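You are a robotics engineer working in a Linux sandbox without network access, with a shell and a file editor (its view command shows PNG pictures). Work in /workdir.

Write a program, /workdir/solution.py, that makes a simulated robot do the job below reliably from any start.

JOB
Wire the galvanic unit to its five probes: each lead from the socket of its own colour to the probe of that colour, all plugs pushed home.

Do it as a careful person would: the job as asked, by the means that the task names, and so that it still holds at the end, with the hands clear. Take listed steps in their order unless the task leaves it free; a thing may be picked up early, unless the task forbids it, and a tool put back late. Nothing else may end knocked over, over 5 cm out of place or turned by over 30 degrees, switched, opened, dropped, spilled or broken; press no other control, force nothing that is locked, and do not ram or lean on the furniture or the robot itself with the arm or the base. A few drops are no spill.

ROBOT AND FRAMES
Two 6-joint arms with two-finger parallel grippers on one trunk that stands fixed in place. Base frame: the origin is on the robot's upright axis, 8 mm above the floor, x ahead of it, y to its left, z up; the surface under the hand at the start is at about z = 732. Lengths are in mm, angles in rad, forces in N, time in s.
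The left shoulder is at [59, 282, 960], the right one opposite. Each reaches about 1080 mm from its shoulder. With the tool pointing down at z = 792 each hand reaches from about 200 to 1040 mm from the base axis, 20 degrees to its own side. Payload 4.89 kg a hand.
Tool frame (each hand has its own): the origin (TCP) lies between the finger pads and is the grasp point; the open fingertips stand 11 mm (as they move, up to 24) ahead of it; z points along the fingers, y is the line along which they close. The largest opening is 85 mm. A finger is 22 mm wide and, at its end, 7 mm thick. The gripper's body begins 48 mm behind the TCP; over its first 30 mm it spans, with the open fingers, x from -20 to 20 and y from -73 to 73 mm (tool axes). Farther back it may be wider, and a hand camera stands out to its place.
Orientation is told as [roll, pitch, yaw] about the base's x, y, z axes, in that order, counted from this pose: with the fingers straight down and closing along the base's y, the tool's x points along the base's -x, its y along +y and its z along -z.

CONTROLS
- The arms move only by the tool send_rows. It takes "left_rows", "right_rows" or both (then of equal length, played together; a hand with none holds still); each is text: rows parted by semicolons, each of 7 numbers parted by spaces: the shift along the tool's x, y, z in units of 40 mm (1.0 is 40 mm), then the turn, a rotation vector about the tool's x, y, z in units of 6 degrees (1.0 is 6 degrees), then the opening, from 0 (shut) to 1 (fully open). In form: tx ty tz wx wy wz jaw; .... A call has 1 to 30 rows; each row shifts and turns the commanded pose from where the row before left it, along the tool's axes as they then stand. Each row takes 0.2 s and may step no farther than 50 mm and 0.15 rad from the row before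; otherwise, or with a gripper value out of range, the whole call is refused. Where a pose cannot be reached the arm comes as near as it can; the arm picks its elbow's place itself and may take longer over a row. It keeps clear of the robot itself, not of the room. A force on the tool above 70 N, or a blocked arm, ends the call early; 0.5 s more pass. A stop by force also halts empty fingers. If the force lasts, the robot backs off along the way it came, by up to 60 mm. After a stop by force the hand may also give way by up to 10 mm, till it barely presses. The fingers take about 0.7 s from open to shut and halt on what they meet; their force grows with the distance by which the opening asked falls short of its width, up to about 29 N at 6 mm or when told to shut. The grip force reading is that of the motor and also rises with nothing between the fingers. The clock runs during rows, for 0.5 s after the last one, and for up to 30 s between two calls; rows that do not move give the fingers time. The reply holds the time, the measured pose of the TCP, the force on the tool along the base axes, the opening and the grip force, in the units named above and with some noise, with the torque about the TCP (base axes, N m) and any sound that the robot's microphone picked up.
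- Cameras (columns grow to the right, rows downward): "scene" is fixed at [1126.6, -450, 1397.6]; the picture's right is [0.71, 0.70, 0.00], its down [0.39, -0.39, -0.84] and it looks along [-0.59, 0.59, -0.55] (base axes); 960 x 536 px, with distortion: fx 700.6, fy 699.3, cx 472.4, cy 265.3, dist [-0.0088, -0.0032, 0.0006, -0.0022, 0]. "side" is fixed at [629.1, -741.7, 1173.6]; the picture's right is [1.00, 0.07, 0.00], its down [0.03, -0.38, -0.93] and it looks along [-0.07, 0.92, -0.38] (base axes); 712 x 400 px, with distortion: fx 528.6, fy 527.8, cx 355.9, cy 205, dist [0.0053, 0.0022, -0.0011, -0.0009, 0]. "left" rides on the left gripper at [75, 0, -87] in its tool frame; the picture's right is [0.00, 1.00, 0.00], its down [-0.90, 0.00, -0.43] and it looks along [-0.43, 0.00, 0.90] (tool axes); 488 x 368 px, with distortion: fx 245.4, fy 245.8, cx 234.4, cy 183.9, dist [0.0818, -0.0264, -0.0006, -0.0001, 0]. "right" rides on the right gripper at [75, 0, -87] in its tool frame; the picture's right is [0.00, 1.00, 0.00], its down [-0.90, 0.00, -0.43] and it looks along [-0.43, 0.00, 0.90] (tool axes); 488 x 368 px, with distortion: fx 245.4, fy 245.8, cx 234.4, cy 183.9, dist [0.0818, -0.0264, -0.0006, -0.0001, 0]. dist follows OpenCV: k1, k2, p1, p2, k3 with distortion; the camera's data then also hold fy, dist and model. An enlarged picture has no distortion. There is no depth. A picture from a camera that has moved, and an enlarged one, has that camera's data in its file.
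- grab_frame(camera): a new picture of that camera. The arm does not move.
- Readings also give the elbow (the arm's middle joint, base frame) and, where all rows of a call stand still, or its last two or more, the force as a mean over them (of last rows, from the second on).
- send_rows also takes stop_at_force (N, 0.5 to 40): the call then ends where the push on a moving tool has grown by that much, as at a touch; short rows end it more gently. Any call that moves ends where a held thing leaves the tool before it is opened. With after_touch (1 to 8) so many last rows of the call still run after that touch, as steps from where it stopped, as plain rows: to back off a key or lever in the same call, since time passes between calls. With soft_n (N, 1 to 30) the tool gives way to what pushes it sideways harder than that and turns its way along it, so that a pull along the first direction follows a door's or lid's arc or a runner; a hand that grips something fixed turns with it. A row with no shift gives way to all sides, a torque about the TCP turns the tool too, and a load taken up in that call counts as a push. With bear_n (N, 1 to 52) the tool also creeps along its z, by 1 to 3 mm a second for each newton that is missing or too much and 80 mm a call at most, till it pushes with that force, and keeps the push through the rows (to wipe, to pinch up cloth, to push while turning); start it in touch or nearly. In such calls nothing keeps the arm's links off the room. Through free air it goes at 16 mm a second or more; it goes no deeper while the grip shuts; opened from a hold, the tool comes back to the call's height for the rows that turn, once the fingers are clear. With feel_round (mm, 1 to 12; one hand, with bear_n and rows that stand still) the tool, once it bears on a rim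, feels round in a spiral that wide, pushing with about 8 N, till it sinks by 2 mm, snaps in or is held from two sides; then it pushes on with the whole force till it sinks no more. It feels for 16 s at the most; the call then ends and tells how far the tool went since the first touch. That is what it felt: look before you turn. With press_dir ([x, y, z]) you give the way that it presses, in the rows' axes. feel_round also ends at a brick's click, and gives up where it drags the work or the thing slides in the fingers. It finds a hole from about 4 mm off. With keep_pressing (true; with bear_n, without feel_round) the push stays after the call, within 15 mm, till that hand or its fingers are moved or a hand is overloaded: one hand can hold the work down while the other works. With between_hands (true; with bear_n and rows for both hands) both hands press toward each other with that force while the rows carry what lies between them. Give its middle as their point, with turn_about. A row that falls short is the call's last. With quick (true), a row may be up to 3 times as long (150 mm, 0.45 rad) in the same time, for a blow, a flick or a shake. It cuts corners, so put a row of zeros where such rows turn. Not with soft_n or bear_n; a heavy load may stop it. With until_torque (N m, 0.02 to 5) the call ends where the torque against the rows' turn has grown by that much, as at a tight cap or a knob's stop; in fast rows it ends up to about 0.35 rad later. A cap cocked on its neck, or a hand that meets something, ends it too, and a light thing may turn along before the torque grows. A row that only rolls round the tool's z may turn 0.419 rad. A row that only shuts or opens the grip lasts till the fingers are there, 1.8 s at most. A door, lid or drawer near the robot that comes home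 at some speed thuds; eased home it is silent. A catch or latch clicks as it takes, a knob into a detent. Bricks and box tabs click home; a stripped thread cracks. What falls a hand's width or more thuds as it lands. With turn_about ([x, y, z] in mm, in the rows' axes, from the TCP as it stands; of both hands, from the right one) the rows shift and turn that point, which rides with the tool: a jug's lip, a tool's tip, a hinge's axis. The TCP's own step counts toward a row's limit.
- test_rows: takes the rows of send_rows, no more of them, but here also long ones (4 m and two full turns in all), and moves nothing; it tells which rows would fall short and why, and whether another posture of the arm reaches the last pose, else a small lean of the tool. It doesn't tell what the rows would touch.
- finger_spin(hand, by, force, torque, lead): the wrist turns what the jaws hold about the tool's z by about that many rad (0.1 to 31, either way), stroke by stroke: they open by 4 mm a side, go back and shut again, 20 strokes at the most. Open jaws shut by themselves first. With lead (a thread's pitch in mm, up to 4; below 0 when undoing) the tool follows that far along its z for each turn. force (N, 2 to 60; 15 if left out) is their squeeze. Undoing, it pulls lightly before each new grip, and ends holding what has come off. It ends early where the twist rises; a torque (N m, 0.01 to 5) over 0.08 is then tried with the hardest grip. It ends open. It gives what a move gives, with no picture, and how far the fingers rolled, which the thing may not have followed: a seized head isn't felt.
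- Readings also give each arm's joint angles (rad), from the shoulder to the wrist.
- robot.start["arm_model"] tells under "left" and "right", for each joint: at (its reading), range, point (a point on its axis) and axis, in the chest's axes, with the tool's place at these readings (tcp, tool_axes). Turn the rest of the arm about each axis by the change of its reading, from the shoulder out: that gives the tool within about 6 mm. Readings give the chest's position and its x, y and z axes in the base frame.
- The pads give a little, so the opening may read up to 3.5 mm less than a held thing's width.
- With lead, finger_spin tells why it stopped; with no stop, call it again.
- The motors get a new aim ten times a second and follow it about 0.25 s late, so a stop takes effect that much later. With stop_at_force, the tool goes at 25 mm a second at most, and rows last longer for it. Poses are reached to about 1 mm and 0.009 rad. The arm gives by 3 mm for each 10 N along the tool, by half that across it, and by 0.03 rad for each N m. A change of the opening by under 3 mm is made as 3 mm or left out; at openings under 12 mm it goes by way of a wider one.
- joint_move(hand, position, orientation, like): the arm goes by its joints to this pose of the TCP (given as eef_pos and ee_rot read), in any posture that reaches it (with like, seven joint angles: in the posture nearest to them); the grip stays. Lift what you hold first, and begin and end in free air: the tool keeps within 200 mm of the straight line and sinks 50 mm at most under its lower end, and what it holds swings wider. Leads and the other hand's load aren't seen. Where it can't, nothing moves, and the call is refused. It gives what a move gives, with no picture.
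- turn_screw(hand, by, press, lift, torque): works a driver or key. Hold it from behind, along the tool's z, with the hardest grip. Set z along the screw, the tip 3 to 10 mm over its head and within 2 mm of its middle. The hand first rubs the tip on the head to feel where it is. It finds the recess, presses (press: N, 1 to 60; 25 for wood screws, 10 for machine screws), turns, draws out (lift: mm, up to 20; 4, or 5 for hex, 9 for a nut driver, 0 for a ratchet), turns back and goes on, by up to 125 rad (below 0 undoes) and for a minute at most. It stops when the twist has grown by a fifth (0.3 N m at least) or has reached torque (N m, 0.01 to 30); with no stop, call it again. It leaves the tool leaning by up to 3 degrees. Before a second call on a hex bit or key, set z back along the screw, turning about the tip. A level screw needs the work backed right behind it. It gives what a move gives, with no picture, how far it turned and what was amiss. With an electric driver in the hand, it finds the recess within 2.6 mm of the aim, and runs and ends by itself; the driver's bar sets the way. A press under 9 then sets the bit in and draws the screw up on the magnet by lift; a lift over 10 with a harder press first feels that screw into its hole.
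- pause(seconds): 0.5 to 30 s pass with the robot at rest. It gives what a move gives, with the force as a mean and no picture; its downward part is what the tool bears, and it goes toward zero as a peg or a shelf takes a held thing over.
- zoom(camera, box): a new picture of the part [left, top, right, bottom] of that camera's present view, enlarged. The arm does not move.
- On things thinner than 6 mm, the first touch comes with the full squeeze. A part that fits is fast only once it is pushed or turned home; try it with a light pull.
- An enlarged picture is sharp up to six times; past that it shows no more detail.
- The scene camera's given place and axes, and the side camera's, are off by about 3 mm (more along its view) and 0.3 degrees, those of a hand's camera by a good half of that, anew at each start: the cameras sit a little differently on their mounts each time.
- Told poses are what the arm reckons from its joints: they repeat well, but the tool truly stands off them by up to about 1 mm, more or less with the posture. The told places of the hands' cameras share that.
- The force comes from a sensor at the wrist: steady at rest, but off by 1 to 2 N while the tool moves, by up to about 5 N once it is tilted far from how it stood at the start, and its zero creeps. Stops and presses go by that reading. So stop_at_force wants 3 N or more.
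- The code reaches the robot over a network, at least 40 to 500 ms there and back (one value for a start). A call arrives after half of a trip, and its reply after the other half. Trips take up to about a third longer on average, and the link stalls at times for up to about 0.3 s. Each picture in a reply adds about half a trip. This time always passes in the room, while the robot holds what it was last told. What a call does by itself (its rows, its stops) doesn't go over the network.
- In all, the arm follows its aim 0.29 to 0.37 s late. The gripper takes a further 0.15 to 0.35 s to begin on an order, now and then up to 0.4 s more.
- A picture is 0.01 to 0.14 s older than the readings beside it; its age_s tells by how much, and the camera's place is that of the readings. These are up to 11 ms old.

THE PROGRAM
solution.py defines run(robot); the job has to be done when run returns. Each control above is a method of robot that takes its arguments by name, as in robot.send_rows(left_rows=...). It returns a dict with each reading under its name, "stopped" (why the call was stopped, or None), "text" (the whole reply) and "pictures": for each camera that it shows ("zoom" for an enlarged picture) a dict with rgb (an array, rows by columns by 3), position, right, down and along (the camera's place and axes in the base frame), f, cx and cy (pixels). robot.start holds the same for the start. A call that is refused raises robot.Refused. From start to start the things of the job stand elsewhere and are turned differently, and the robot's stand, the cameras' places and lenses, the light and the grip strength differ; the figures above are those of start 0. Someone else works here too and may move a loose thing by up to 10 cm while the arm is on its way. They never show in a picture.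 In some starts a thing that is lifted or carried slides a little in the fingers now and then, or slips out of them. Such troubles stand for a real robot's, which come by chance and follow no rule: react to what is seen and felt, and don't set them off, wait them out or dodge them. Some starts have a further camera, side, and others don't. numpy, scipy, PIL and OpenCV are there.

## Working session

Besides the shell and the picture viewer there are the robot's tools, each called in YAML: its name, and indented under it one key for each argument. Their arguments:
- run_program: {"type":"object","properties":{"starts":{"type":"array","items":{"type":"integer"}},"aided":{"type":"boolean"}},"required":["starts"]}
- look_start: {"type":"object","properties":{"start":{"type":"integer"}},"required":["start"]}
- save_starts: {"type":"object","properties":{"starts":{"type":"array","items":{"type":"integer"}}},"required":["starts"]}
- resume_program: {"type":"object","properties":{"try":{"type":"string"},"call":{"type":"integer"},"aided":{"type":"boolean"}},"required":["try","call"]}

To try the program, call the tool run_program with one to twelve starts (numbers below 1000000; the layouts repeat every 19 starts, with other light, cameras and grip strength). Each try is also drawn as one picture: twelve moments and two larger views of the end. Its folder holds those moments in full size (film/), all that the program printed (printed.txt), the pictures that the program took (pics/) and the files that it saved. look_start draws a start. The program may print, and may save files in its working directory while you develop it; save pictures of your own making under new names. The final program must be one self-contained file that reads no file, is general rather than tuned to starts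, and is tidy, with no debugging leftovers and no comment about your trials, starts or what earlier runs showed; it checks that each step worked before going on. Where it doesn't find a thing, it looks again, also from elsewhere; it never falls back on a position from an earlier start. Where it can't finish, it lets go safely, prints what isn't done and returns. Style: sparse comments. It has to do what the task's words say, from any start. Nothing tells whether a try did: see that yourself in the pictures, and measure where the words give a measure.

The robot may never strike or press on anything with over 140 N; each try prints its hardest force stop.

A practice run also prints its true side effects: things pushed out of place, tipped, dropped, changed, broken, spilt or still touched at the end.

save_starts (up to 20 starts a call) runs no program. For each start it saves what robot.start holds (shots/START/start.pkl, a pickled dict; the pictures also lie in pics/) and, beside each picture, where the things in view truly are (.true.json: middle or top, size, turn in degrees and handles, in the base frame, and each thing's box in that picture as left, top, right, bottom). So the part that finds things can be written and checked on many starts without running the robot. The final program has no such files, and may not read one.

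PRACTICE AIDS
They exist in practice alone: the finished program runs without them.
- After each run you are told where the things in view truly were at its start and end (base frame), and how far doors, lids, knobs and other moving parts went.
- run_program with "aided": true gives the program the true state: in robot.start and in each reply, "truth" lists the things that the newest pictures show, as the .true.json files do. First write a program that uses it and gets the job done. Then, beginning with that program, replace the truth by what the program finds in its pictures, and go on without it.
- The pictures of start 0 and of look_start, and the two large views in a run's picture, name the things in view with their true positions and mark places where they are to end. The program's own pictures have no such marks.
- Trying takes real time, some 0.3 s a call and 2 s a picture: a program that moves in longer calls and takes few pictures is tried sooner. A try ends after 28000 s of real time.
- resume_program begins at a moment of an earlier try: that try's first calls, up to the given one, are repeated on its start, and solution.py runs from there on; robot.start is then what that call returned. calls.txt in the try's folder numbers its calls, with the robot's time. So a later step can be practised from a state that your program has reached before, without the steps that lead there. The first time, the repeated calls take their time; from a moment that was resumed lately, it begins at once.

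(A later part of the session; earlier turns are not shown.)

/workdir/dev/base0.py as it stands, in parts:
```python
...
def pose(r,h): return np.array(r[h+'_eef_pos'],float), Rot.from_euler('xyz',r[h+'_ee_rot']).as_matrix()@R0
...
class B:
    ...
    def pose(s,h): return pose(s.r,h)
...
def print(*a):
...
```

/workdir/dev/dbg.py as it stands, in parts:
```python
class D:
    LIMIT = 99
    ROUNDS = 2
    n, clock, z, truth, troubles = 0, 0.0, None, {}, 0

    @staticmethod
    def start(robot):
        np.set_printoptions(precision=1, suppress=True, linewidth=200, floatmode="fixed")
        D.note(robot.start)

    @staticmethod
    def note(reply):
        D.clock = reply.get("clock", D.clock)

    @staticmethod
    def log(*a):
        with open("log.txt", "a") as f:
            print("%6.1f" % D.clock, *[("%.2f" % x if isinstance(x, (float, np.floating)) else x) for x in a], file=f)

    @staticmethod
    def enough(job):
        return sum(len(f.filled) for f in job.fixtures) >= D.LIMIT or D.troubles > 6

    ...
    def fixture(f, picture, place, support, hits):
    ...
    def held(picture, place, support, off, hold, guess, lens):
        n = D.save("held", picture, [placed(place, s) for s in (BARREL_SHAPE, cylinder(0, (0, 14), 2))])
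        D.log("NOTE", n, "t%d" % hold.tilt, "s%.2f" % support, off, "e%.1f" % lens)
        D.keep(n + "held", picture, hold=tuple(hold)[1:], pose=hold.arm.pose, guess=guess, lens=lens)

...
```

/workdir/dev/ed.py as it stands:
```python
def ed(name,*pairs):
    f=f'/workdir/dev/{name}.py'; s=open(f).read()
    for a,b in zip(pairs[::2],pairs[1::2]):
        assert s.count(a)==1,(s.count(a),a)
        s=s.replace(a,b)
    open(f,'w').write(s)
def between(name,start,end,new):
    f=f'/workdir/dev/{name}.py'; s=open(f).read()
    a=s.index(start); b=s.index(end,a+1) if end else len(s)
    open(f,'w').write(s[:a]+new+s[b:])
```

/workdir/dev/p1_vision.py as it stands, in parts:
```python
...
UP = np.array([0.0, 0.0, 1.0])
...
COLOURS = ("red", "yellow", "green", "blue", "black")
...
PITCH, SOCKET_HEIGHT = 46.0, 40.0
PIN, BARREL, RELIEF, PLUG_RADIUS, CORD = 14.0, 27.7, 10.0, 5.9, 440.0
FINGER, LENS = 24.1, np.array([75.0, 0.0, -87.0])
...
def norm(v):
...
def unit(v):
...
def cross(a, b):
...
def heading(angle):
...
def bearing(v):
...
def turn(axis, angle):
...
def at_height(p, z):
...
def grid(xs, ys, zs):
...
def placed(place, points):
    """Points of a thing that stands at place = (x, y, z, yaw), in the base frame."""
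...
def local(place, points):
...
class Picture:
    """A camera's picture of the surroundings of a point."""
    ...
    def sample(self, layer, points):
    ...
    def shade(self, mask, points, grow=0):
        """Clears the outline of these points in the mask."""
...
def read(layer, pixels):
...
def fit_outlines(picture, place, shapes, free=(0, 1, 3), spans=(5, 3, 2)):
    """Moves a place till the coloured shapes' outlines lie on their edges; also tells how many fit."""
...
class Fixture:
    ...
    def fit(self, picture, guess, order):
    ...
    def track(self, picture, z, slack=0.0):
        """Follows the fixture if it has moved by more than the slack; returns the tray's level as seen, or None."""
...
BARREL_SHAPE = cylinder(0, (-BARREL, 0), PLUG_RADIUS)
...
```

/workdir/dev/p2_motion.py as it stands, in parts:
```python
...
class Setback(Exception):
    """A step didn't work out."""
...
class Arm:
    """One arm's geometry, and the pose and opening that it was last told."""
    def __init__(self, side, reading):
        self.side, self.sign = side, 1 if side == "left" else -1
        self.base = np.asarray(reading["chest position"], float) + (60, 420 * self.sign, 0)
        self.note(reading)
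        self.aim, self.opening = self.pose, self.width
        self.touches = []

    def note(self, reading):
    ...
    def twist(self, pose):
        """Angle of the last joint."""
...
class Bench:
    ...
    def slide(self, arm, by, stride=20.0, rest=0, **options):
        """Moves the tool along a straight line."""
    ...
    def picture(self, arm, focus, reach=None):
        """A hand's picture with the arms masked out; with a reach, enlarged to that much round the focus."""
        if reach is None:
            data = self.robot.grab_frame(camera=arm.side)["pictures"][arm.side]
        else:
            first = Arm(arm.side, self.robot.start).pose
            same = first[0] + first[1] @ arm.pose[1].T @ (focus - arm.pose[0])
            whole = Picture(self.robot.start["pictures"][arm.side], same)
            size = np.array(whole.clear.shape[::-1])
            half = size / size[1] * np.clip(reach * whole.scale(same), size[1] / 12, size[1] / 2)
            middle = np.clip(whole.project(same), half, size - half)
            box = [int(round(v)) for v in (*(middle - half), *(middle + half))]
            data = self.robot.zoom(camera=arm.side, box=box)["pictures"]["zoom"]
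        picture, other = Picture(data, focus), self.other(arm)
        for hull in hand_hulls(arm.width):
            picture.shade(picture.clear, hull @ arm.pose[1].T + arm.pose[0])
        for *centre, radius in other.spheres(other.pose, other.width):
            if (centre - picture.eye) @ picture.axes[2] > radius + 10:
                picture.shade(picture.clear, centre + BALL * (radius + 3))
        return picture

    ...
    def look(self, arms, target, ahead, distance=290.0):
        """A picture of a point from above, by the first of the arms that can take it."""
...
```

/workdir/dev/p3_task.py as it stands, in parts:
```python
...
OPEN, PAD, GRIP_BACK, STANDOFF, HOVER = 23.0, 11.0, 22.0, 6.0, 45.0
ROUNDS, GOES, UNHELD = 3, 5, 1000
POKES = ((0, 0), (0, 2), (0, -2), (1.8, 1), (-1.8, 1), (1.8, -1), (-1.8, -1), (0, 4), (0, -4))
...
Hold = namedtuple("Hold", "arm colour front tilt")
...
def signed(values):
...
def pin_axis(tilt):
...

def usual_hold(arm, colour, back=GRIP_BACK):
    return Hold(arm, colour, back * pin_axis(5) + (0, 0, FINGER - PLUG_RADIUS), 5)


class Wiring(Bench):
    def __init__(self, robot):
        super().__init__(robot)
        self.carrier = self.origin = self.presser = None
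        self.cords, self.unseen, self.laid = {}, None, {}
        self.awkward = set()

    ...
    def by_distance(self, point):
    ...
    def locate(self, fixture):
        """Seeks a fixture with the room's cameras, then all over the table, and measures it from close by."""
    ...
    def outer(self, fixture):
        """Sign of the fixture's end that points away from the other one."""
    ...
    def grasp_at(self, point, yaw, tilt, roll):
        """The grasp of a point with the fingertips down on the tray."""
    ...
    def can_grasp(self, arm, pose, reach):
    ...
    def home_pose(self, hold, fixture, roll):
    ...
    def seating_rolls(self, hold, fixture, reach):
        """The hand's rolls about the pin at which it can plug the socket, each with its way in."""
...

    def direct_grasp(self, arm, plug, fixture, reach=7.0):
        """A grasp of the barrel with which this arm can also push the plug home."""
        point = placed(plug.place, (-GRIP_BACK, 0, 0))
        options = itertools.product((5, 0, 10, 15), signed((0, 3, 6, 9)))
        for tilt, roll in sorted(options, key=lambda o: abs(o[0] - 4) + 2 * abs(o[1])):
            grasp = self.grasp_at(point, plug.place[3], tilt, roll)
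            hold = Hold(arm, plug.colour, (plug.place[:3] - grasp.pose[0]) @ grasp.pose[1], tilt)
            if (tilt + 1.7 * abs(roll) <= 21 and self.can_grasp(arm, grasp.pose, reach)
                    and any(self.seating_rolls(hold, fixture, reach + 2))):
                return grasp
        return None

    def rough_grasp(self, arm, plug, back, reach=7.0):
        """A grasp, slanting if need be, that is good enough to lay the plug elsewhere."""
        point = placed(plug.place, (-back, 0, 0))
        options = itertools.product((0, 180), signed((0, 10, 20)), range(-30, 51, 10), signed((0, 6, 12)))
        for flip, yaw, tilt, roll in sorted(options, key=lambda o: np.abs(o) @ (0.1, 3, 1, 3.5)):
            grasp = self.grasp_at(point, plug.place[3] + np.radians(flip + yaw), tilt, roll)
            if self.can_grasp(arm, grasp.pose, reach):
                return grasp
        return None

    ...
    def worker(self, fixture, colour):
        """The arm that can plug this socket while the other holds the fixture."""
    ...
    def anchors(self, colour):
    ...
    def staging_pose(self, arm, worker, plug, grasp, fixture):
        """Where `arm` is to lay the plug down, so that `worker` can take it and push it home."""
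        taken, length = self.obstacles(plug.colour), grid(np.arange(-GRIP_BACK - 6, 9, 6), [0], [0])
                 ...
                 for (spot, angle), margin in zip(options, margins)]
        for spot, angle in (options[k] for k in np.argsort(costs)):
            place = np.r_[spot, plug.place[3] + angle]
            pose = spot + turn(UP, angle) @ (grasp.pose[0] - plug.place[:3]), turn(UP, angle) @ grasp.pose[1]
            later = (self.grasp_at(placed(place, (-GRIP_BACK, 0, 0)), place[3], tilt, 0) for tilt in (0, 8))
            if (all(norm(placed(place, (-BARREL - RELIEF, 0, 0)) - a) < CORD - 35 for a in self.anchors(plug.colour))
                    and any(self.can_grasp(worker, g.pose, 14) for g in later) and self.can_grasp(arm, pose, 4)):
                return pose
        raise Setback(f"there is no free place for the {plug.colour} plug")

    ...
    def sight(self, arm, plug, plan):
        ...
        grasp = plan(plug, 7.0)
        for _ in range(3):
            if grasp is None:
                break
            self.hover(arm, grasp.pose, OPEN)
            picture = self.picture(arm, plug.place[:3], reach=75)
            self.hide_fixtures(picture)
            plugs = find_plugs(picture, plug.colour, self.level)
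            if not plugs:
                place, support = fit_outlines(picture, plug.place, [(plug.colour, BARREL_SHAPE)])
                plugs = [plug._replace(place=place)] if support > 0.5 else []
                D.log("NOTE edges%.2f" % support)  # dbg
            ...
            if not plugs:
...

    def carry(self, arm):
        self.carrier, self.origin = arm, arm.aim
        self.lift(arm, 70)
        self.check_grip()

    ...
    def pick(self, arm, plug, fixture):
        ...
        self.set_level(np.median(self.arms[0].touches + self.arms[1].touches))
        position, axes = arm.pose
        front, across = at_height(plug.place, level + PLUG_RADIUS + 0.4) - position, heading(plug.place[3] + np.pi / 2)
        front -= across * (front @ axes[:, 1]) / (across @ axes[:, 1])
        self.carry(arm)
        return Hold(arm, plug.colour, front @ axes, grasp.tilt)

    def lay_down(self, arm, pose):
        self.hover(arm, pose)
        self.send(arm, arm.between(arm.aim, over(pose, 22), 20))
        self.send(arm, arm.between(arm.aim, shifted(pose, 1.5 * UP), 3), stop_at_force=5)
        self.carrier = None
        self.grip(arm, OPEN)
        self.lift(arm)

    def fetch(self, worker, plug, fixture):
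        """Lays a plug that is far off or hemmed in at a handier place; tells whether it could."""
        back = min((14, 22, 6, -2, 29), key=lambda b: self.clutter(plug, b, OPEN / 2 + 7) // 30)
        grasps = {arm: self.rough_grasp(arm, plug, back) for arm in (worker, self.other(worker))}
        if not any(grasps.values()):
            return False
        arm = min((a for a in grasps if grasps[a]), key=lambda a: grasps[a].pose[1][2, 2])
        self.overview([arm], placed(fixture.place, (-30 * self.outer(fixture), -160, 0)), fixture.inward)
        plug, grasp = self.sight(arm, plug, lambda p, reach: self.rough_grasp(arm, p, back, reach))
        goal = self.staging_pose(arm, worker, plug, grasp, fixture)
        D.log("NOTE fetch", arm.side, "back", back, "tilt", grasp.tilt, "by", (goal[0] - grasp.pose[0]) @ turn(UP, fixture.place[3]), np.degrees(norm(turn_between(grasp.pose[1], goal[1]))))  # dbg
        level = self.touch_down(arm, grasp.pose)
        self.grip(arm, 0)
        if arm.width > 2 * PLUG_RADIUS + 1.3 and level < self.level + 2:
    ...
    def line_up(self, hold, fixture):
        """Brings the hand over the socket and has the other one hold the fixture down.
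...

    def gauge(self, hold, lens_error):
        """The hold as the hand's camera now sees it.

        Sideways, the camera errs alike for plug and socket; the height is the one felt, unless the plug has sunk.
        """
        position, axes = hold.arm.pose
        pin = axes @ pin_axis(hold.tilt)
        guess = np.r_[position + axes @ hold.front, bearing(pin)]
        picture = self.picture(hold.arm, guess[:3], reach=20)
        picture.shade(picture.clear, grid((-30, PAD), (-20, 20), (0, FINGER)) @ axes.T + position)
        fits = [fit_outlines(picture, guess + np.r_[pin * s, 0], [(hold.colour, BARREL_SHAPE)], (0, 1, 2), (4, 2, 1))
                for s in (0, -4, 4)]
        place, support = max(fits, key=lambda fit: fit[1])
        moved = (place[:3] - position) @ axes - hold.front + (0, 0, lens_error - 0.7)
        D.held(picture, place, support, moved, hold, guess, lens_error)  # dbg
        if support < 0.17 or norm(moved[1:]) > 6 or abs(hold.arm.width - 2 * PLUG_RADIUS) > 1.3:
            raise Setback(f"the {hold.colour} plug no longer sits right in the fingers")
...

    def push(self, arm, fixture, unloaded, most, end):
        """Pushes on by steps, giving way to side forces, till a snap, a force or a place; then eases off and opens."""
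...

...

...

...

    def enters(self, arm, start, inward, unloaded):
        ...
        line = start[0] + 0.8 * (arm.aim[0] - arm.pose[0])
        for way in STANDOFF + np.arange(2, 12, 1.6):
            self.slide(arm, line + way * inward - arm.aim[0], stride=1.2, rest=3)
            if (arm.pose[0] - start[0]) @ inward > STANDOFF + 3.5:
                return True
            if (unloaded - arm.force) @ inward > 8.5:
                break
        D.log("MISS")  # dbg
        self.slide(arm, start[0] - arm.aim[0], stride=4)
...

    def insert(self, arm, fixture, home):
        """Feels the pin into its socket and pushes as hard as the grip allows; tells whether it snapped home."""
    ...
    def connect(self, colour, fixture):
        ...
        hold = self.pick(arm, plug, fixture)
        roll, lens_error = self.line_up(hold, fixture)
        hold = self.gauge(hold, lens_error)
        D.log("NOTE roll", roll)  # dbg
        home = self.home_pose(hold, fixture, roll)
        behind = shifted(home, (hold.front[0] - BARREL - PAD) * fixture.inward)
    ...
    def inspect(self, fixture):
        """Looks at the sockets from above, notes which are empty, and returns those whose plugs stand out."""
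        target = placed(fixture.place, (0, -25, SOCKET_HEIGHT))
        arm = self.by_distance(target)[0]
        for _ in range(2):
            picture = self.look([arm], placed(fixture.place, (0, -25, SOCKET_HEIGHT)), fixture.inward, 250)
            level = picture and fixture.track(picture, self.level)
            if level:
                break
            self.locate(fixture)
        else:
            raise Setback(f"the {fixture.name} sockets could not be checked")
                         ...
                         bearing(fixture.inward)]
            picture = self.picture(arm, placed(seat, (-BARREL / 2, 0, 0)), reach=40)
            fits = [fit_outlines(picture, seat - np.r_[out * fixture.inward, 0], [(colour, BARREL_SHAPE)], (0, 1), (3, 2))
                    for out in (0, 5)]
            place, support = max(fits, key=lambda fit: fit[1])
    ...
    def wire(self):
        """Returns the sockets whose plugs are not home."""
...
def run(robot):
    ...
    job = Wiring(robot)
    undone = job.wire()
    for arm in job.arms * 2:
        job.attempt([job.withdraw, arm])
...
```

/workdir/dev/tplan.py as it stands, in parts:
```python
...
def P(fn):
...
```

```bash
cd /workdir/dev; python3 - <<'E'
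from ed import *
s=open('p1_vision.py').read().rstrip('\n')+'''


def fit_rim(picture, place):
    """The middle of a barrel's front and the degrees by which the pin dips, both told by the oval of its rim."""
    shades = cv2.GaussianBlur(np.log(picture.rgb + 0.1), (0, 0), 1.0)
    edges = np.linalg.norm(gaussian_filter1d(shades, 1.0, axis=0, order=1), axis=2)
    edges = np.tanh(edges / 0.03) * (edges / (cv2.dilate(edges, np.ones((7, 1))) + 1e-6)) ** 3
    ahead, eye = heading(place[3]), unit(picture.eye - place[:3])
    side = unit(cross(eye, ahead))
    arc = np.radians(np.r_[-70:71:8, 108:153:5.5, -152:-107:5.5])
    fronts = place[:3] + np.arange(-3, 5, 0.08)[:, None] * ahead
    dips = np.arcsin(eye @ ahead) - np.radians(np.arange(45))
    rims = [np.outer(np.sin(arc), side) + np.outer(np.cos(arc), turn(side, dip) @ cross(ahead, side)) for dip in dips]
    scores = picture.sample(edges, fronts[:, None, None] + PLUG_RADIUS * np.array(rims)).mean(2)
    front, dip = np.unravel_index(scores.argmax(), scores.shape)
    return fronts[front], np.degrees(dips[dip])
'''
open('p1_vision.py','w').write(s)
ed('p3_task',"ROUNDS, GOES, UNHELD = 3, 5, 1000","ROUNDS, GOES, UNHELD = 3, 8, 1000",
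"self.cords, self.unseen, self.laid = {}, None, {}","self.cords, self.unseen, self.laid, self.dips = {}, None, {}, {}")
between('p3_task','    def direct_grasp(','    def rough_grasp(','''    def direct_grasp(self, arm, plug, fixture, reach=7.0):
        """A grasp of the barrel with which this arm can also push the plug home."""
        dip = self.dips.get(plug.colour, 0)
        front = plug.place[:3] + UP * nose_rise(dip)
        point = front - GRIP_BACK * turn(UP, plug.place[3]) @ pin_axis(-dip)
        options = itertools.product((5, 0, 10, 15), signed((0, 3, 6, 9)))
        for tilt, roll in sorted(options, key=lambda o: abs(o[0] - 4) + 2 * abs(o[1])):
            grasp = self.grasp_at(point, plug.place[3], tilt - dip, roll)
            hold = Hold(arm, plug.colour, (front - grasp.pose[0]) @ grasp.pose[1], tilt)
            if (tilt + 1.7 * abs(roll) <= 21 and self.can_grasp(arm, grasp.pose, reach)
                    and any(self.seating_rolls(hold, fixture, reach + 2))):
                return grasp
        return None

''')
ed('p3_task','''def usual_hold(''','''def nose_rise(dip):
    """How much higher than usual a lying plug's front is, when its pin dips by that many degrees."""
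    return BARREL * max(np.sin(np.radians(-dip)), 0) + PLUG_RADIUS * (np.cos(np.radians(dip)) - 1)


def usual_hold(''',
'''            if (all(norm(placed(place, (-BARREL - RELIEF, 0, 0)) - a) < CORD - 35 for a in self.anchors(plug.colour))
                    and any(self.can_grasp(worker, g.pose, 14) for g in later) and self.can_grasp(arm, pose, 4)):
''','''            if (all(cord_needed(anchor, place) < CORD - 25 for anchor in self.anchors(plug.colour))
                    and abs(arm.twist(pose) - arm.twist(grasp.pose)) < abs(angle) + 1
                    and any(self.can_grasp(worker, g.pose, 14) and abs(worker.twist(g.pose) - plugging) < 3 for g in later)
                    and self.can_grasp(arm, pose, 4)):
''',
'''        for spot, angle in (options[k] for k in np.argsort(costs)):
''','''        plugging = worker.twist(self.home_pose(usual_hold(worker, plug.colour), fixture, 0))
        for spot, angle in (options[k] for k in np.argsort(costs)):
''',
'''def usual_hold(''','''def cord_needed(anchor, place):
    """Length of cord from a point to a plug at this place, with the bend that leads into it."""
    way = placed(place, (-BARREL - RELIEF, 0, 0)) - anchor
    return norm(way) + 10 * np.arccos(unit(way) @ heading(place[3])) ** 2


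def usual_hold(''',
'''        position, axes = arm.pose
        front, across = at_height(plug.place, level + PLUG_RADIUS + 0.4) - position, heading(plug.place[3] + np.pi / 2)
        front -= across * (front @ axes[:, 1]) / (across @ axes[:, 1])
        self.carry(arm)
        return Hold(arm, plug.colour, front @ axes, grasp.tilt)
''','''        position, axes = arm.pose
        front, across = at_height(plug.place, level + PLUG_RADIUS + 0.4) - position, heading(plug.place[3] + np.pi / 2)
        front -= across * (front @ axes[:, 1]) / (across @ axes[:, 1])
        dip = self.see_held(Hold(arm, plug.colour, front @ axes, grasp.tilt))[1]
        dip *= abs(dip) > 1.5
        if abs(dip - self.dips.get(plug.colour, 0)) > 6:
            self.dips[plug.colour] = dip
            raise Setback(f"the {plug.colour} plug lies aslant and needs another grip")
        self.carry(arm)
        return Hold(arm, plug.colour, (front + UP * nose_rise(dip)) @ axes, grasp.tilt + dip)

    def see_held(self, hold):
        """How far the barrel's front lies from where the hold has it, and how much the pin dips."""
        position, axes = hold.arm.pose
        pin = axes @ pin_axis(hold.tilt)
        guess = np.r_[position + axes @ hold.front, bearing(pin)]
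        picture = self.picture(hold.arm, guess[:3], reach=20)
        picture.shade(picture.clear, grid((-30, PAD), (-20, 20), (0, FINGER)) @ axes.T + position)
        fits = [fit_outlines(picture, guess + np.r_[pin * s, 0], [(hold.colour, BARREL_SHAPE)], (0, 1, 2), (4, 2, 1))
                for s in (0, -4, 4)]
        place, support = max(fits, key=lambda fit: fit[1])
        front, dip = fit_rim(picture, place)
        D.held(picture, place, support, (front - guess[:3]) @ axes, hold, guess, dip)  # dbg
        if support < 0.15 or abs(hold.arm.width - 2 * PLUG_RADIUS) > 1.3:
            raise Setback(f"the {hold.colour} plug does not sit right in the fingers")
        return (front - guess[:3]) @ axes, dip
''',
'''        self.carrier, self.origin = arm, arm.aim
''','''        self.carrier, self.origin, self.dips = arm, arm.aim, {}
''')
between('p3_task','    def gauge(','    def push(','''    def gauge(self, hold, lens_error):
        """The hold as the hand's camera now sees it.

        Sideways, the camera errs alike for plug and socket; the height is the one felt, unless the plug has slid.
        """
        moved, dip = self.see_held(hold)
        swing = pin_axis(hold.tilt + dip * (abs(dip) > 1.5)) - pin_axis(hold.tilt)
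        sunk = moved[2] + lens_error - 0.7 - hold.front[0] * swing[2]
        if np.hypot(moved[1], sunk) > 6.5:
            raise Setback(f"the {hold.colour} plug has slid in the fingers")
        front = hold.front + (moved[0], moved[1], hold.front[0] * swing[2] + 0.7 * sunk * (sunk > 3.5))
        if abs(dip) > 3:
            return hold._replace(front=front, tilt=hold.tilt + dip)
        return hold._replace(front=front + PIN * swing)

''')
ed('p3_task','''        roll, lens_error = self.line_up(hold, fixture)
        hold = self.gauge(hold, lens_error)
        D.log("NOTE roll", roll)  # dbg
''','''        for _ in range(3):
            roll, lens_error = self.line_up(hold, fixture)
            planned, hold = hold, self.gauge(hold, lens_error)
            if hold.tilt == planned.tilt:
                break
        else:
            raise Setback(f"the {colour} plug keeps turning in the fingers")
        D.log("NOTE roll", roll, "e%.1f" % lens_error)  # dbg
''',
'''        for way in STANDOFF + np.arange(2, 12, 1.6):
            self.slide(arm, line + way * inward - arm.aim[0], stride=1.2, rest=3)
            if (arm.pose[0] - start[0]) @ inward > STANDOFF + 3.5:
                return True
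            if (unloaded - arm.force) @ inward > 8.5:
                break
''','''        for way in STANDOFF + np.arange(2.5, 14, 1.8):
            self.slide(arm, line + way * inward - arm.aim[0], stride=1.2, rest=3)
            depth = (arm.pose[0] - start[0]) @ inward - STANDOFF
            if depth > 5.6:
                return True
            if (unloaded - arm.force) @ inward > (8.5 if depth < 3.5 else 13):
                break
''',
'''        target = placed(fixture.place, (0, -25, SOCKET_HEIGHT))
        arm = self.by_distance(target)[0]
        for _ in range(2):
            picture = self.look([arm], placed(fixture.place, (0, -25, SOCKET_HEIGHT)), fixture.inward, 250)
            level = picture and fixture.track(picture, self.level)
            if level:
                break
            self.locate(fixture)
''','''        near, far = self.by_distance(placed(fixture.place, (0, -25, SOCKET_HEIGHT)))
        for arm, out in ((near, 25), (near, 45), (far, 45), (near, 80), (far, 80)):
            picture = self.look([arm], placed(fixture.place, (0, -out, SOCKET_HEIGHT)), fixture.inward, 250)
            level = picture and fixture.track(picture, self.level)
            if level and local(fixture.place, picture.eye)[1] < -10:
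                break
            if picture and not level:
                self.locate(fixture)
''',
"for out in (0, 5)]","for out in (0, 4, 8, 12)]",
"placed(seat, (-BARREL / 2, 0, 0)), reach=40)","placed(seat, (-BARREL / 2, 0, 0)), reach=42)")
ed('dbg','''off, "e%.1f" % lens)''','''off, "dip%.0f" % lens)''')
E
cd ..; grep -h -B1 "SEAT red" runs/01[056]*/log.txt | grep fix | cut -c1-150; grep -n "def inspect" -A32 dev/p3_task.py
```

```text
 737.9 d065 fix unit [551.9 -38.3 746.1] 45.02 sup 5.00 5.00 moved [ 0.5 -0.3  1.2] eye [ -0.8 -13.1 288.6]
 745.2 d071 fix probe [762.0 178.2 750.5] 45.78 sup 3.63 4.16 moved [ 0.6 -1.2  5.6] eye [ -1.4 -13.2 284.8]
 694.0 d066 fix unit [554.6 -27.3 762.0] 44.65 sup 4.97 5.00 moved [-1.8  9.3  2.8] eye [  3.8 -24.8 287.7]
 698.7 d072 fix probe [764.7 190.8 761.5] 48.18 sup 3.71 4.55 moved [ 0.4 -0.8  2.4] eye [ -0.1 -13.3 288.4]
 735.0 d083 fix unit [608.1  14.8 748.8] 43.01 sup 5.00 5.00 moved [ 0.3  0.1 -0.0] eye [  0.9 -14.9 290.6]
 742.7 d089 fix probe [829.2 220.9 751.2] 42.96 sup 4.14 4.31 moved [ 0.9 -0.1  2.4] eye [  4.7 -15.6 288.8]
 928.6 d122 fix unit [607.9  15.2 748.9] 43.05 sup 5.00 5.00 moved [0.2 0.5 0.0] eye [  0.1 -13.7 291.4]
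 934.1 d128 fix probe [826.3 230.2 750.8] 46.65 sup 4.19 4.33 moved [4.9 8.6 2.0] eye [ -2.4 -24.2 288.6]
 664.5 d068 fix unit [ 549.2 -112.1  752.8] 41.59 sup 5.00 5.00 moved [ 0.6 -1.9  6.6] eye [ -1.0 -12.5 284.3]
 669.6 d074 fix probe [775.0  83.6 748.4] 41.53 sup 3.67 4.37 moved [ 0.0 -0.1  2.2] eye [  4.7 -15.7 288.3]
 744.0 d080 fix unit [630.4 -79.9 752.9] 49.80 sup 5.00 5.00 moved [ 0.7 -0.5  0.7] eye [ -0.8 -14.3 290.9]
 748.7 d086 fix probe [820.3 151.5 749.7] 50.34 sup 3.87 4.34 moved [-0.6  2.7 -2.5] eye [  7.3 -19.0 293.6]
 758.2 d068 fix unit [557.4 -31.9 756.6] 37.23 sup 5.00 5.00 moved [ 0.4  1.0 -2.6] eye [ -0.4 -14.5 293.0]
 761.8 d074 fix probe [798.5 150.4 762.0] 37.24 sup 3.55 4.57 moved [ 0.7 -0.0  2.8] eye [  2.2 -15.6 287.7]
 732.4 d077 fix unit [612.3  16.1 745.5] 42.99 sup 5.00 5.00 moved [0.1 0.1 0.0] eye [ -0.6 -15.5 290.0]
 736.5 d083 fix probe [828.7 221.3 746.5] 43.14 sup 3.76 4.34 moved [ 0.6 -0.0  1.0] eye [  4.1 -15.5 289.6]
1047.7 d103 fix unit [ 817.8 -139.5  749.5] 135.53 sup 4.53 3.80 moved [ 0.2  1.8 -0.6] eye [ -7.5 -20.1 290.3]
1054.0 d109 fix probe [598.0  65.8 749.5] 137.94 sup 4.09 4.52 moved [ 0.1  1.1 -0.7] eye [ -0.7 -15.6 290.7]
 766.6 d065 fix unit [552.0 -31.4 756.4] 47.97 sup 5.00 5.00 moved [ 0.2  0.3 -1.8] eye [  0.8 -14.9 294.0]
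 771.6 d071 fix probe [753.1 190.3 756.7] 47.86 sup 3.77 4.76 moved [ 0.5  1.3 -1.5] eye [ -0.2 -15.7 292.4]
 970.2 d082 fix unit [637.1  19.9 748.6] 55.79 sup 4.72 4.45 moved [ 25.4 -15.8  -0.3] eye [-25.5   7.1 290.1]
 975.7 d088 fix probe [825.3 236.3 750.7] 49.56 sup 4.08 4.36 moved [ 8.3 13.6  1.8] eye [ -6.0 -29.7 290.0]
1224.8 d104 fix unit [637.7  21.8 751.3] 55.54 sup 5.00 5.00 moved [1.6 0.9 2.4] eye [ -1.2 -15.6 288.6]
1229.9 d110 fix probe [825.3 236.2 751.2] 49.51 sup 4.03 4.36 moved [-0.4 -0.5  2.2] eye [  5.5 -15.0 288.4]
 824.2 d066 fix unit [480.6 315.4 741.2] 86.98 sup 5.00 5.00 moved [ 0.8  0.6 -3.1] eye [ -1.6 -14.3 295.3]
 830.2 d072 fix probe [498.3 615.2 741.2] 87.15 sup 3.35 4.44 moved [ 0.6  1.7 -3.0] eye [ -1.3 -16.1 294.3]
 786.5 d065 fix unit [ 748.7 -212.4  751.9] 127.02 sup 5.00 5.00 moved [ 0.0 -0.7  4.9] eye [  0.4 -14.0 285.1]
 792.7 d071 fix probe [569.3  27.8 752.3] 127.42 sup 3.95 4.47 moved [-0.0 -1.1  5.3] eye [ -0.5 -13.7 284.8]
651:    def inspect(self, fixture):
652-        """Looks at the sockets from above, notes which are empty, and returns those whose plugs stand out."""
653-        near, far = self.by_distance(placed(fixture.place, (0, -25, SOCKET_HEIGHT)))
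654-        for arm, out in ((near, 25), (near, 45), (far, 45), (near, 80), (far, 80)):
655-            picture = self.look([arm], placed(fixture.place, (0, -out, SOCKET_HEIGHT)), fixture.inward, 250)
656-            level = picture and fixture.track(picture, self.level)
657-            if level and local(fixture.place, picture.eye)[1] < -10:
658-                break
659-            if picture and not level:
660-                self.locate(fixture)
661-        else:
662-            raise Setback(f"the {fixture.name} sockets could not be checked")
663-        proud = []
664-        for colour in COLOURS:
665-            seat = np.r_[fixture.socket(colour) + over(arm.pose, level - self.level)[0] - arm.pose[0],
666-                         bearing(fixture.inward)]
667-            picture = self.picture(arm, placed(seat, (-BARREL / 2, 0, 0)), reach=42)
668-            fits = [fit_outlines(picture, seat - np.r_[out * fixture.inward, 0], [(colour, BARREL_SHAPE)], (0, 1), (3, 2))
669-                    for out in (0, 4, 8, 12)]
670-            place, support = max(fits, key=lambda fit: fit[1])
671-            cover = picture.sample(picture.mask(colour, 1.2 if colour == "black" else 2.0), placed(place, grid((-22, -17, -12), (-4, 0, 4), [0])))
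672-            D.seated(picture, place, support, cover.mean(), local(seat, place[:3]), colour, seat)  # dbg
673-            if support < 0.3 and cover.mean() < 0.6 or cover.mean() < 0.2:
674-                fixture.filled.discard(colour)
675-                fixture.latched.discard(colour)
676-            elif colour in fixture.filled and local(seat, place[:3])[0] < -1.0:
677-                proud.append(colour)
678-        return proud
679-
680-    def free_hands(self):
681-        """Lets go of everything and lifts both hands off the work."""
682-        D.zero(None, None, None)  # dbg
683-        self.stop_holding_down()
```

```bash
cd /workdir/dev; cat build.py; python3 - <<'E'
from ed import *
ed('p3_task','''        dip = self.see_held(Hold(arm, plug.colour, front @ axes, grasp.tilt))[1]
        dip *= abs(dip) > 1.5
        if abs(dip - self.dips.get(plug.colour, 0)) > 6:
''','''        expected = self.dips.get(plug.colour, 0)
        dip = self.see_held(Hold(arm, plug.colour, front @ axes, grasp.tilt + expected))[1]
        if abs(dip - expected) > 6:
''',
'''        fits = [fit_outlines(picture, guess + np.r_[pin * s, 0], [(hold.colour, BARREL_SHAPE)], (0, 1, 2), (4, 2, 1))
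                for s in (0, -4, 4)]
''','''        shapes = [(hold.colour, BARREL_SHAPE @ turn((0, 1, 0), np.arcsin(pin[2])))]
        fits = [fit_outlines(picture, guess + np.r_[pin * s, 0], shapes, (0, 1, 2), (4, 2, 1)) for s in (0, -4, 4)]
''',
"        return (front - guess[:3]) @ axes, dip\n","        return (front - guess[:3]) @ axes, dip * (abs(dip) > 1.5)\n",
"pin_axis(hold.tilt + dip * (abs(dip) > 1.5))","pin_axis(hold.tilt + dip)",
"            elif colour in fixture.filled and local(seat, place[:3])[0] < -1.0:\n",
"            elif colour in fixture.filled and (local(seat, place[:3])[0] < -1.0\n                                               or support < 0.6 and colour not in fixture.latched):\n",
"    undone = job.wire()\n","    D.preset(job)  # dbg\n    undone = job.wire()\n")
ed('dbg','''    @staticmethod
    def note(''','''    @staticmethod
    def preset(job):
        if D.clock > 50:
            for f, o in zip(job.fixtures, (COLOURS, ("green", "red", "black", "yellow", "blue"))):
                f.order = o
                f.filled = {c for c in COLOURS if c[:3] + f.name[0] not in D.OPEN}
                f.latched = set(f.filled)

    @staticmethod
    def note(''',"    ROUNDS = 2\n","    OPEN = ('yelp',)\n")
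E
cd ..; python3 dev/build.py; cat > /tmp/t.py <<'E'
import sys; sys.path.insert(0,'/workdir/dev')
from tplan import *
p,i=P('runs/016_start27/d090seated.pkl'); seat=i['seat']
for out in (0,4,8,12):
    pl,s=fit_outlines(p,seat-np.r_[out*heading(seat[3]),0],[('yellow',BARREL_SHAPE)],(0,1),(3,2)); print(out,s,local(seat,pl[:3]))
for fn in ('016_start27/d081','015_start59/d102','015_start59/d076'):
    p,i=P('runs/%sheld.pkl'%fn); pl,s=fit_outlines(p,i['guess'],[('yellow',BARREL_SHAPE)],(0,1,2),(4,2,1)); t=time.time(); f,d=fit_rim(p,pl); print(local(pl,f),d,time.time()-t)
print((np.array([[1.,0,0]]) @ turn((0,1,0),np.arcsin(-0.3))))
E
python3 /tmp/t.py; grep -nE " (66[01]|79[4-7])\.[0-9]" runs/016_start27/calls.txt | cut -c1-100
```

```text
import sys,re
final='final' in sys.argv
parts=[open(f'/workdir/dev/{n}.py').read() for n in ('p1_vision','p2_motion','p3_task')]
s=''.join(parts)
if final:
    s=''.join(l for l in s.splitlines(True) if not l.rstrip().endswith('# dbg'))
else:
    d=open('/workdir/dev/dbg.py').read()
    for a in sys.argv[1:]:
        if a.isdigit(): d=d.replace('LIMIT = 99','LIMIT = '+a)
        elif a.endswith('.py'): d+='\n\n'+open(a).read()
    s+=d
open('/workdir/solution.py','w').write(s)
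compile(s,'solution.py','exec'); print(len(s.splitlines()),'lines')
1584 lines
0 0.49 [ 0.3 -0.5  0. ]
4 0.56 [-1.4 -0.5  0. ]
8 0.96 [-9.  -0.6  0. ]
12 0.96 [-9.  -0.6  0. ]
[1.7 0.  0. ] 18.643313883395102 0.036355018615722656
[-0.6 -0.   0. ] -7.529237956976321 0.032701969146728516
[ 1.2 -0.   0. ] 2.0649023237558817 0.03525853157043457
[[ 1.   0.  -0.3]]
379:379 661.4 s send_rows
380:380 661.8 s test_rows
453:453 794.4 s send_rows
454:454 796.0 s send_rows
455:455 796.4 s test_rows
```

```bash
cd /workdir; sed -i 's/or support < 0.6 and colour not in fixture.latched/or support < 0.7 and colour not in fixture.latched/' dev/p3_task.py; python3 dev/build.py
```

```text
1584 lines
```

resume_program:
  try: "016_start27"
  call: 454

```text
start 27: the program crashed; ended at 857 s after 42 calls; force stops 0; side effects: none; picture: runs/017_start27/film.png
truly, at the start (base frame, mm): yellow lead middle [879.0, 4.0, 751.0]; yellow plug middle [701.0, -163.0, 755.0], turned -48.0 degrees; yellow plug middle [1058.0, 169.0, 755.0], turned 134.0 degrees; black lead middle [798.0, -27.0, 751.0]; black plug middle [621.0, -194.0, 755.0], turned 156.0 degrees; black plug middle [978.0, 138.0, 755.0], turned -54.0 degrees; red lead middle [834.0, 52.0, 751.0]; red plug middle [657.0, -116.0, 755.0], turned 134.0 degrees; red plug middle [1015.0, 216.0, 755.0], turned -48.0 degrees; blue lead middle [753.0, 22.0, 751.0]; blue plug middle [575.0, -145.0, 755.0], turned -48.0 degrees; blue plug middle [932.0, 187.0, 755.0], turned 134.0 degrees; green lead middle [789.0, 100.0, 751.0]; green plug middle [612.0, -67.0, 755.0], turned 156.0 degrees; green plug middle [969.0, 265.0, 755.0], turned -54.0 degrees; galvanic unit middle [573.0, 54.0, 800.0], turned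 43.0 degrees
truly, at the end (base frame, mm): yellow lead middle [810.0, -15.0, 762.0]; yellow plug middle [623.0, -24.0, 789.0], turned 59.0 degrees; yellow plug middle [805.0, 66.0, 759.0], turned -91.0 degrees; black lead middle [862.0, 69.0, 767.0]; black plug middle [700.0, 90.0, 789.0], turned 56.0 degrees; black plug middle [837.0, 211.0, 789.0], turned 41.0 degrees; red lead middle [777.0, -9.0, 765.0]; red plug middle [597.0, -62.0, 789.0], turned 57.0 degrees; red plug middle [804.0, 180.0, 789.0], turned 42.0 degrees; blue lead middle [857.0, 89.0, 766.0]; blue plug middle [675.0, 52.0, 789.0], turned 59.0 degrees; blue plug middle [905.0, 274.0, 789.0], turned -70.0 degrees; green lead middle [818.0, 40.0, 767.0]; green plug middle [649.0, 14.0, 789.0], turned 68.0 degrees; green plug middle [770.0, 149.0, 789.0], turned 43.0 degrees; galvanic board middle [755.0, 80.0, 752.0], turned 43.0 degrees
Traceback (most recent call last):
  File "solution.py", line 1476, in run
    undone = job.wire()
  File "solution.py", line 1460, in wire
    self.work(self.connect, colour, fixture)
    ~~~~~~~~~^^^^^^^^^^^^^^^^^^^^^^^^^^^^^^^
  File "solution.py", line 1446, in work
    return self.attempt(*([self.locate, f] for f in reversed(self.fixtures) if f.lost), step)
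           ~~~~~~~~~~~~^^^^^^^^^^^^^^^^^^^^^^^^^^^^^^^^^^^^^^^^^^^^^^^^^^^^^^^^^^^^^^^^^^^^^^
  File "solution.py", line 1438, in attempt
    result = step(*arguments)
  File "solution.py", line 1360, in connect
    hold = self.pick(arm, plug, fixture)
  File "solution.py", line 1093, in pick
    plug, grasp = self.sight(arm, plug, lambda p, reach: self.direct_grasp(arm, p, fixture, reach))
                  ~~~~~~~~~~^^^^^^^^^^^^^^^^^^^^^^^^^^^^^^^^^^^^^^^^^^^^^^^^^^^^^^^^^^^^^^^^^^^^^^^
  File "solution.py", line 1065, in sight
    picture = self.picture(arm, plug.place[:3], reach=75)
  File "solution.py", line 699, in picture
    whole = Picture(self.robot.start["pictures"][arm.side], same)
                    ~~~~~~~~~~~~~~~~~~~~~~~~~~~~^^^^^^^^^^
KeyError: 'left'
```

```bash
cd /workdir/dev; python3 - <<'E'
from ed import *
ed('p2_motion','''        if reach is None:
            data = self.robot.grab_frame(camera=arm.side)["pictures"][arm.side]
        else:
            first = Arm(arm.side, self.robot.start).pose
            same = first[0] + first[1] @ arm.pose[1].T @ (focus - arm.pose[0])
            whole = Picture(self.robot.start["pictures"][arm.side], same)
''','''        if reach is None or arm.frame is None:
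            arm.frame = arm.pose, self.robot.grab_frame(camera=arm.side)["pictures"][arm.side]
        then, data = arm.frame
        if reach is not None:
            same = then[0] + then[1] @ arm.pose[1].T @ (focus - arm.pose[0])
            whole = Picture(data, same)
''',"        self.touches = []\n","        self.touches, self.frame = [], None\n")
E
cd ..; python3 dev/build.py
```

```text
1584 lines
```

resume_program:
  try: "016_start27"
  call: 454

```text
start 27: the program ran to its end; ended at 995 s after 133 calls; force stops 0; side effects: none; picture: runs/018_start27/film.png
truly, at the start (base frame, mm): yellow lead middle [879.0, 4.0, 751.0]; yellow plug middle [701.0, -163.0, 755.0], turned -48.0 degrees; yellow plug middle [1058.0, 169.0, 755.0], turned 134.0 degrees; black lead middle [798.0, -27.0, 751.0]; black plug middle [621.0, -194.0, 755.0], turned 156.0 degrees; black plug middle [978.0, 138.0, 755.0], turned -54.0 degrees; red lead middle [834.0, 52.0, 751.0]; red plug middle [657.0, -116.0, 755.0], turned 134.0 degrees; red plug middle [1015.0, 216.0, 755.0], turned -48.0 degrees; blue lead middle [753.0, 22.0, 751.0]; blue plug middle [575.0, -145.0, 755.0], turned -48.0 degrees; blue plug middle [932.0, 187.0, 755.0], turned 134.0 degrees; green lead middle [789.0, 100.0, 751.0]; green plug middle [612.0, -67.0, 755.0], turned 156.0 degrees; green plug middle [969.0, 265.0, 755.0], turned -54.0 degrees; galvanic unit middle [573.0, 54.0, 800.0], turned 43.0 degrees
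truly, at the end (base frame, mm): yellow lead middle [817.0, 64.0, 775.0]; yellow plug middle [623.0, -24.0, 789.0], turned 60.0 degrees; yellow plug middle [871.0, 243.0, 789.0], turned -139.0 degrees; black lead middle [861.0, 69.0, 765.0]; black plug middle [700.0, 90.0, 789.0], turned 56.0 degrees; black plug middle [838.0, 212.0, 789.0], turned 42.0 degrees; red lead middle [777.0, -9.0, 765.0]; red plug middle [597.0, -62.0, 789.0], turned 57.0 degrees; red plug middle [804.0, 180.0, 789.0], turned 42.0 degrees; blue lead middle [856.0, 90.0, 765.0]; blue plug middle [675.0, 52.0, 789.0], turned 59.0 degrees; blue plug middle [905.0, 274.0, 789.0], turned -69.0 degrees; green lead middle [818.0, 40.0, 767.0]; green plug middle [649.0, 14.0, 789.0], turned 68.0 degrees; green plug middle [770.0, 149.0, 789.0], turned 43.0 degrees; galvanic unit middle [595.0, 50.0, 800.0], turned 56.0 degrees
the yellow plug lies aslant and needs another grip
All plugs are home.
```

```bash
cd /workdir; python3 dev/summ.py runs/018_start27; grep -v "  - " runs/018_start27/log.txt | tail -60 | cut -c1-150
```

```text
## runs/018_start27
 842 yel p L t5 s0.30 [ 0.1 -0.0 -2.4] dip18 !!yellow plug lies aslant and needs an
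 876 yel p L t5 s0.33 [ 6.8 -0.5 -6.7] dip19 t6 s0.32 [ 5.2 -0.4 -3.5] dip0 r10 e2.4 |d13.2 F19 (1,-0) no BEHIND |d9.0 F30 (0,-0) ok  SEAT 0.2 0.2 0.3 0.2 0.1  SEAT -0.2 0.1 0.1 0.1 0.0
 863.2 d013 hover [794.6  59.0 756.9] 213.06 s 1.50
 870.1 touch left 748.52 level 750.96
 872.5 NOTE d014 t5 s0.30 [ 0.1 -0.0 -2.4] dip18
 872.5 TROUBLE the yellow plug lies aslant and needs another grip
 876.5 ===== yellow probe left
 882.6 d016 fix probe [830.0 219.1 753.9] 42.70 sup 1.54 2.20 moved [-0.9 -2.4  5.3] eye [  69.2 -117.8  284.9]
 882.6 d017 overview
 885.4 d018 fix probe [829.0 220.8 751.0] 42.88 sup 3.42 3.57 moved [-0.4 -0.5  2.4] eye [ 12.7 -58.4 287.7]
 885.4 d019 overview
 888.5 d020 fix unit [639.4  21.1 753.2] 55.60 sup 1.49 1.80 moved [ 0.4 -1.1  4.7] eye [171.8 -61.0 285.9]
 888.5 d021 fix probe [828.7 220.5 751.3] 43.05 sup 2.37 2.52 moved [-0.9 -0.6  2.8] eye [-93.5 -38.7 287.8]
 888.5 d022 overview [795.1  58.2 754.4] 206.60 s 1.35
 888.5 crowding 0 at [-136.1  -96.6    5.9] 163.68
 895.4 d023 hover [799.0  61.7 754.4] 212.04 s 1.50
 900.2 touch left 748.56 level 748.52
 902.8 NOTE d024 t5 s0.33 [ 6.8 -0.5 -6.7] dip19
 908.6 d025 fix probe [828.7 220.5 750.8] 42.91 sup 4.14 3.52 moved [-0.9 -0.6  2.3] eye [ 66.1  22.0 190.3]
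 919.1 press right [-6.9 51.0 75.4] z [ 0.5  0.0 -0.9] met -0.71
 921.9 d026 fix probe [828.9 220.8 750.9] 42.89 sup 4.09 3.64 moved [ 0.8 -0.2  2.4] eye [ 64.5  22.4 191.6]
 921.9 NOTE d027 t6 s0.32 [ 5.2 -0.4 -3.5] dip0
 921.9 NOTE roll 10 e2.4
 927.8   . cmd -3.0 at [ 0.8 -3.1 -0.7] F [-0.7 -0.9 -0.4] w 11.70 P [-12.4  -1.0  48.0] 
 930.2   . cmd 2.6 at [ 0.2  2.3 -0.1] F [-1.0 -1.1 -0.6] w 11.70 P [-12.1  -0.1  48.1] 
 932.0   . cmd 4.4 at [-0.3  3.2 -0.0] F [-3.2 -2.4  0.4] w 11.70 P [-12.1   0.1  48.0] 
 933.8   . cmd 6.2 at [-0.3  4.0  0.2] F [-2.8 -4.4 -0.3] w 11.70 P [-12.2   0.0  48.1] 
 935.6   . cmd 8.0 at [-0.0  5.3  0.1] F [-2.4 -7.1 -0.4] w 11.70 P [-12.1   0.2  48.1] 
 937.4   . cmd 9.8 at [-0.2  7.9 -0.1] F [-1.0 -6.3 -0.4] w 11.70 P [-12.1   0.1  48.1] 
 939.2   . cmd 12.0 at [-0.3  8.6  0.3] F [-2.5 -8.6 -0.3] w 11.70 P [-12.0   0.2  48.0] 
 941.0   . cmd 14.2 at [-0.7  9.7  0.3] F [  0.5 -14.2  -0.9] w 11.70 P [-12.2   0.6  48.2] 
 942.7   . cmd 16.4 at [-0.8 10.3  0.5] F [  0.7 -17.3  -1.9] w 11.70 P [-12.5   0.8  48.3] 
 944.5   . cmd 18.6 at [-0.6 13.2  0.5] F [  1.0 -18.6  -0.5] w 11.70 P [-12.4   0.8  48.2] 
 946.3   . cmd 14.7 at [-0.3 13.0  0.1] F [-2.3 -4.6  0.4] w 11.70 P [-12.2   0.3  48.0] 
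 948.5   . cmd 14.7 at [-0.5 12.7  0.1] F [ 0.2 -1.3 -0.9] w 23.00 P [-12.2   0.3  48.1] 
 950.3   . cmd -6.2 at [ 0.8 -5.3 -0.4] F [-0.3 -0.3  0.1] w 23.00 P [-12.6   0.3  48.1] 
 950.3 NOTE BEHIND
 951.7   . cmd 5.0 at [ 0.4  5.9 -1.1] F [-0.6 -0.6 -0.4] w 6.20 P [-12.7   0.3  48.1] 
 953.5   . cmd 7.2 at [ 0.4  5.9 -0.7] F [ 0.1 -3.9 -0.6] w 6.20 P [-13.0   0.4  48.2] 
 955.3   . cmd 9.4 at [ 0.4  6.0 -0.3] F [  1.1 -10.5  -0.8] w 6.20 P [-13.0   0.7  48.4] 
 957.1   . cmd 11.6 at [0.1 6.2 0.2] F [  1.8 -18.9  -0.7] w 6.20 P [-13.0   0.9  48.5] 
 958.9   . cmd 13.8 at [-0.2  6.4  0.5] F [  1.1 -24.7  -0.9] w 6.20 P [-13.0   1.1  48.6] 
 960.7   . cmd 16.0 at [-0.2  6.9  0.8] F [  1.1 -29.1  -1.1] w 6.20 P [-13.0   1.3  48.6] 
 962.5   . cmd 18.2 at [-0.3  9.0  0.4] F [  0.1 -29.3  -0.3] w 6.20 P [-12.9   1.3  48.5]  heard: snap
 964.3   . cmd 20.8 at [-0.5 11.9  0.9] F [  1.1 -30.0  -0.3] w 7.00 P [-12.9   1.3  48.6] 
 966.3   . cmd 14.0 at [-0.1 11.8  0.6] F [ -1.3 -10.0  -0.0] w 7.00 P [-12.5   0.9  48.2] 
 967.9   . cmd 12.7 at [ 0.2 11.5  0.4] F [-2.1 -6.7 -0.0] w 7.00 P [-12.5   0.7  48.2] 
 969.4   . cmd 12.2 at [ 0.4 11.5  0.2] F [-2.3 -4.2  0.0] w 7.00 P [-12.3   0.5  48.1] 
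 971.7   . cmd 12.2 at [ 0.3 11.3  0.4] F [ 0.7 -1.1 -0.6] w 22.60 P [-12.3   0.5  48.2] 
 973.3 TEXT left left hand out of reach, approached as far as the arm can: row 4 (row 4: joint 3 at its end (1 is at the shoulder); short by 14.0 mm a
 984.2 d028 fix unit [638.0  21.4 751.2] 55.77 sup 5.00 5.00 moved [-0.2  0.3  2.7] eye [  0.3 -14.5 288.9]
 984.2 d029 SEAT red s0.97 c1.00 [ 0.2 -0.4  0.0]
 984.2 d030 SEAT yellow s0.95 c1.00 [ 0.2 -0.2  0.0]
 984.2 d031 SEAT green s0.91 c1.00 [0.3 0.0 0.0]
 984.2 d032 SEAT blue s0.91 c1.00 [0.2 0.1 0.0]
 984.2 d033 SEAT black s0.96 c1.00 [0.1 0.1 0.0]
 989.3 d034 fix probe [829.0 221.4 751.2] 42.96 sup 4.00 4.22 moved [0.9 0.2 2.7] eye [  4.3 -14.9 288.1]
 989.3 d035 SEAT red s0.91 c1.00 [-0.2  0.1  0.0]
 989.3 d036 SEAT yellow s0.94 c1.00 [ 0.1 -0.2  0.0]
 989.3 d037 SEAT green s0.95 c1.00 [ 0.1 -0.3  0.0]
 989.3 d038 SEAT blue s0.93 c1.00 [0.1 0.3 0.0]
 989.3 d039 SEAT black s0.98 c1.00 [0.0 0.2 0.0]
```

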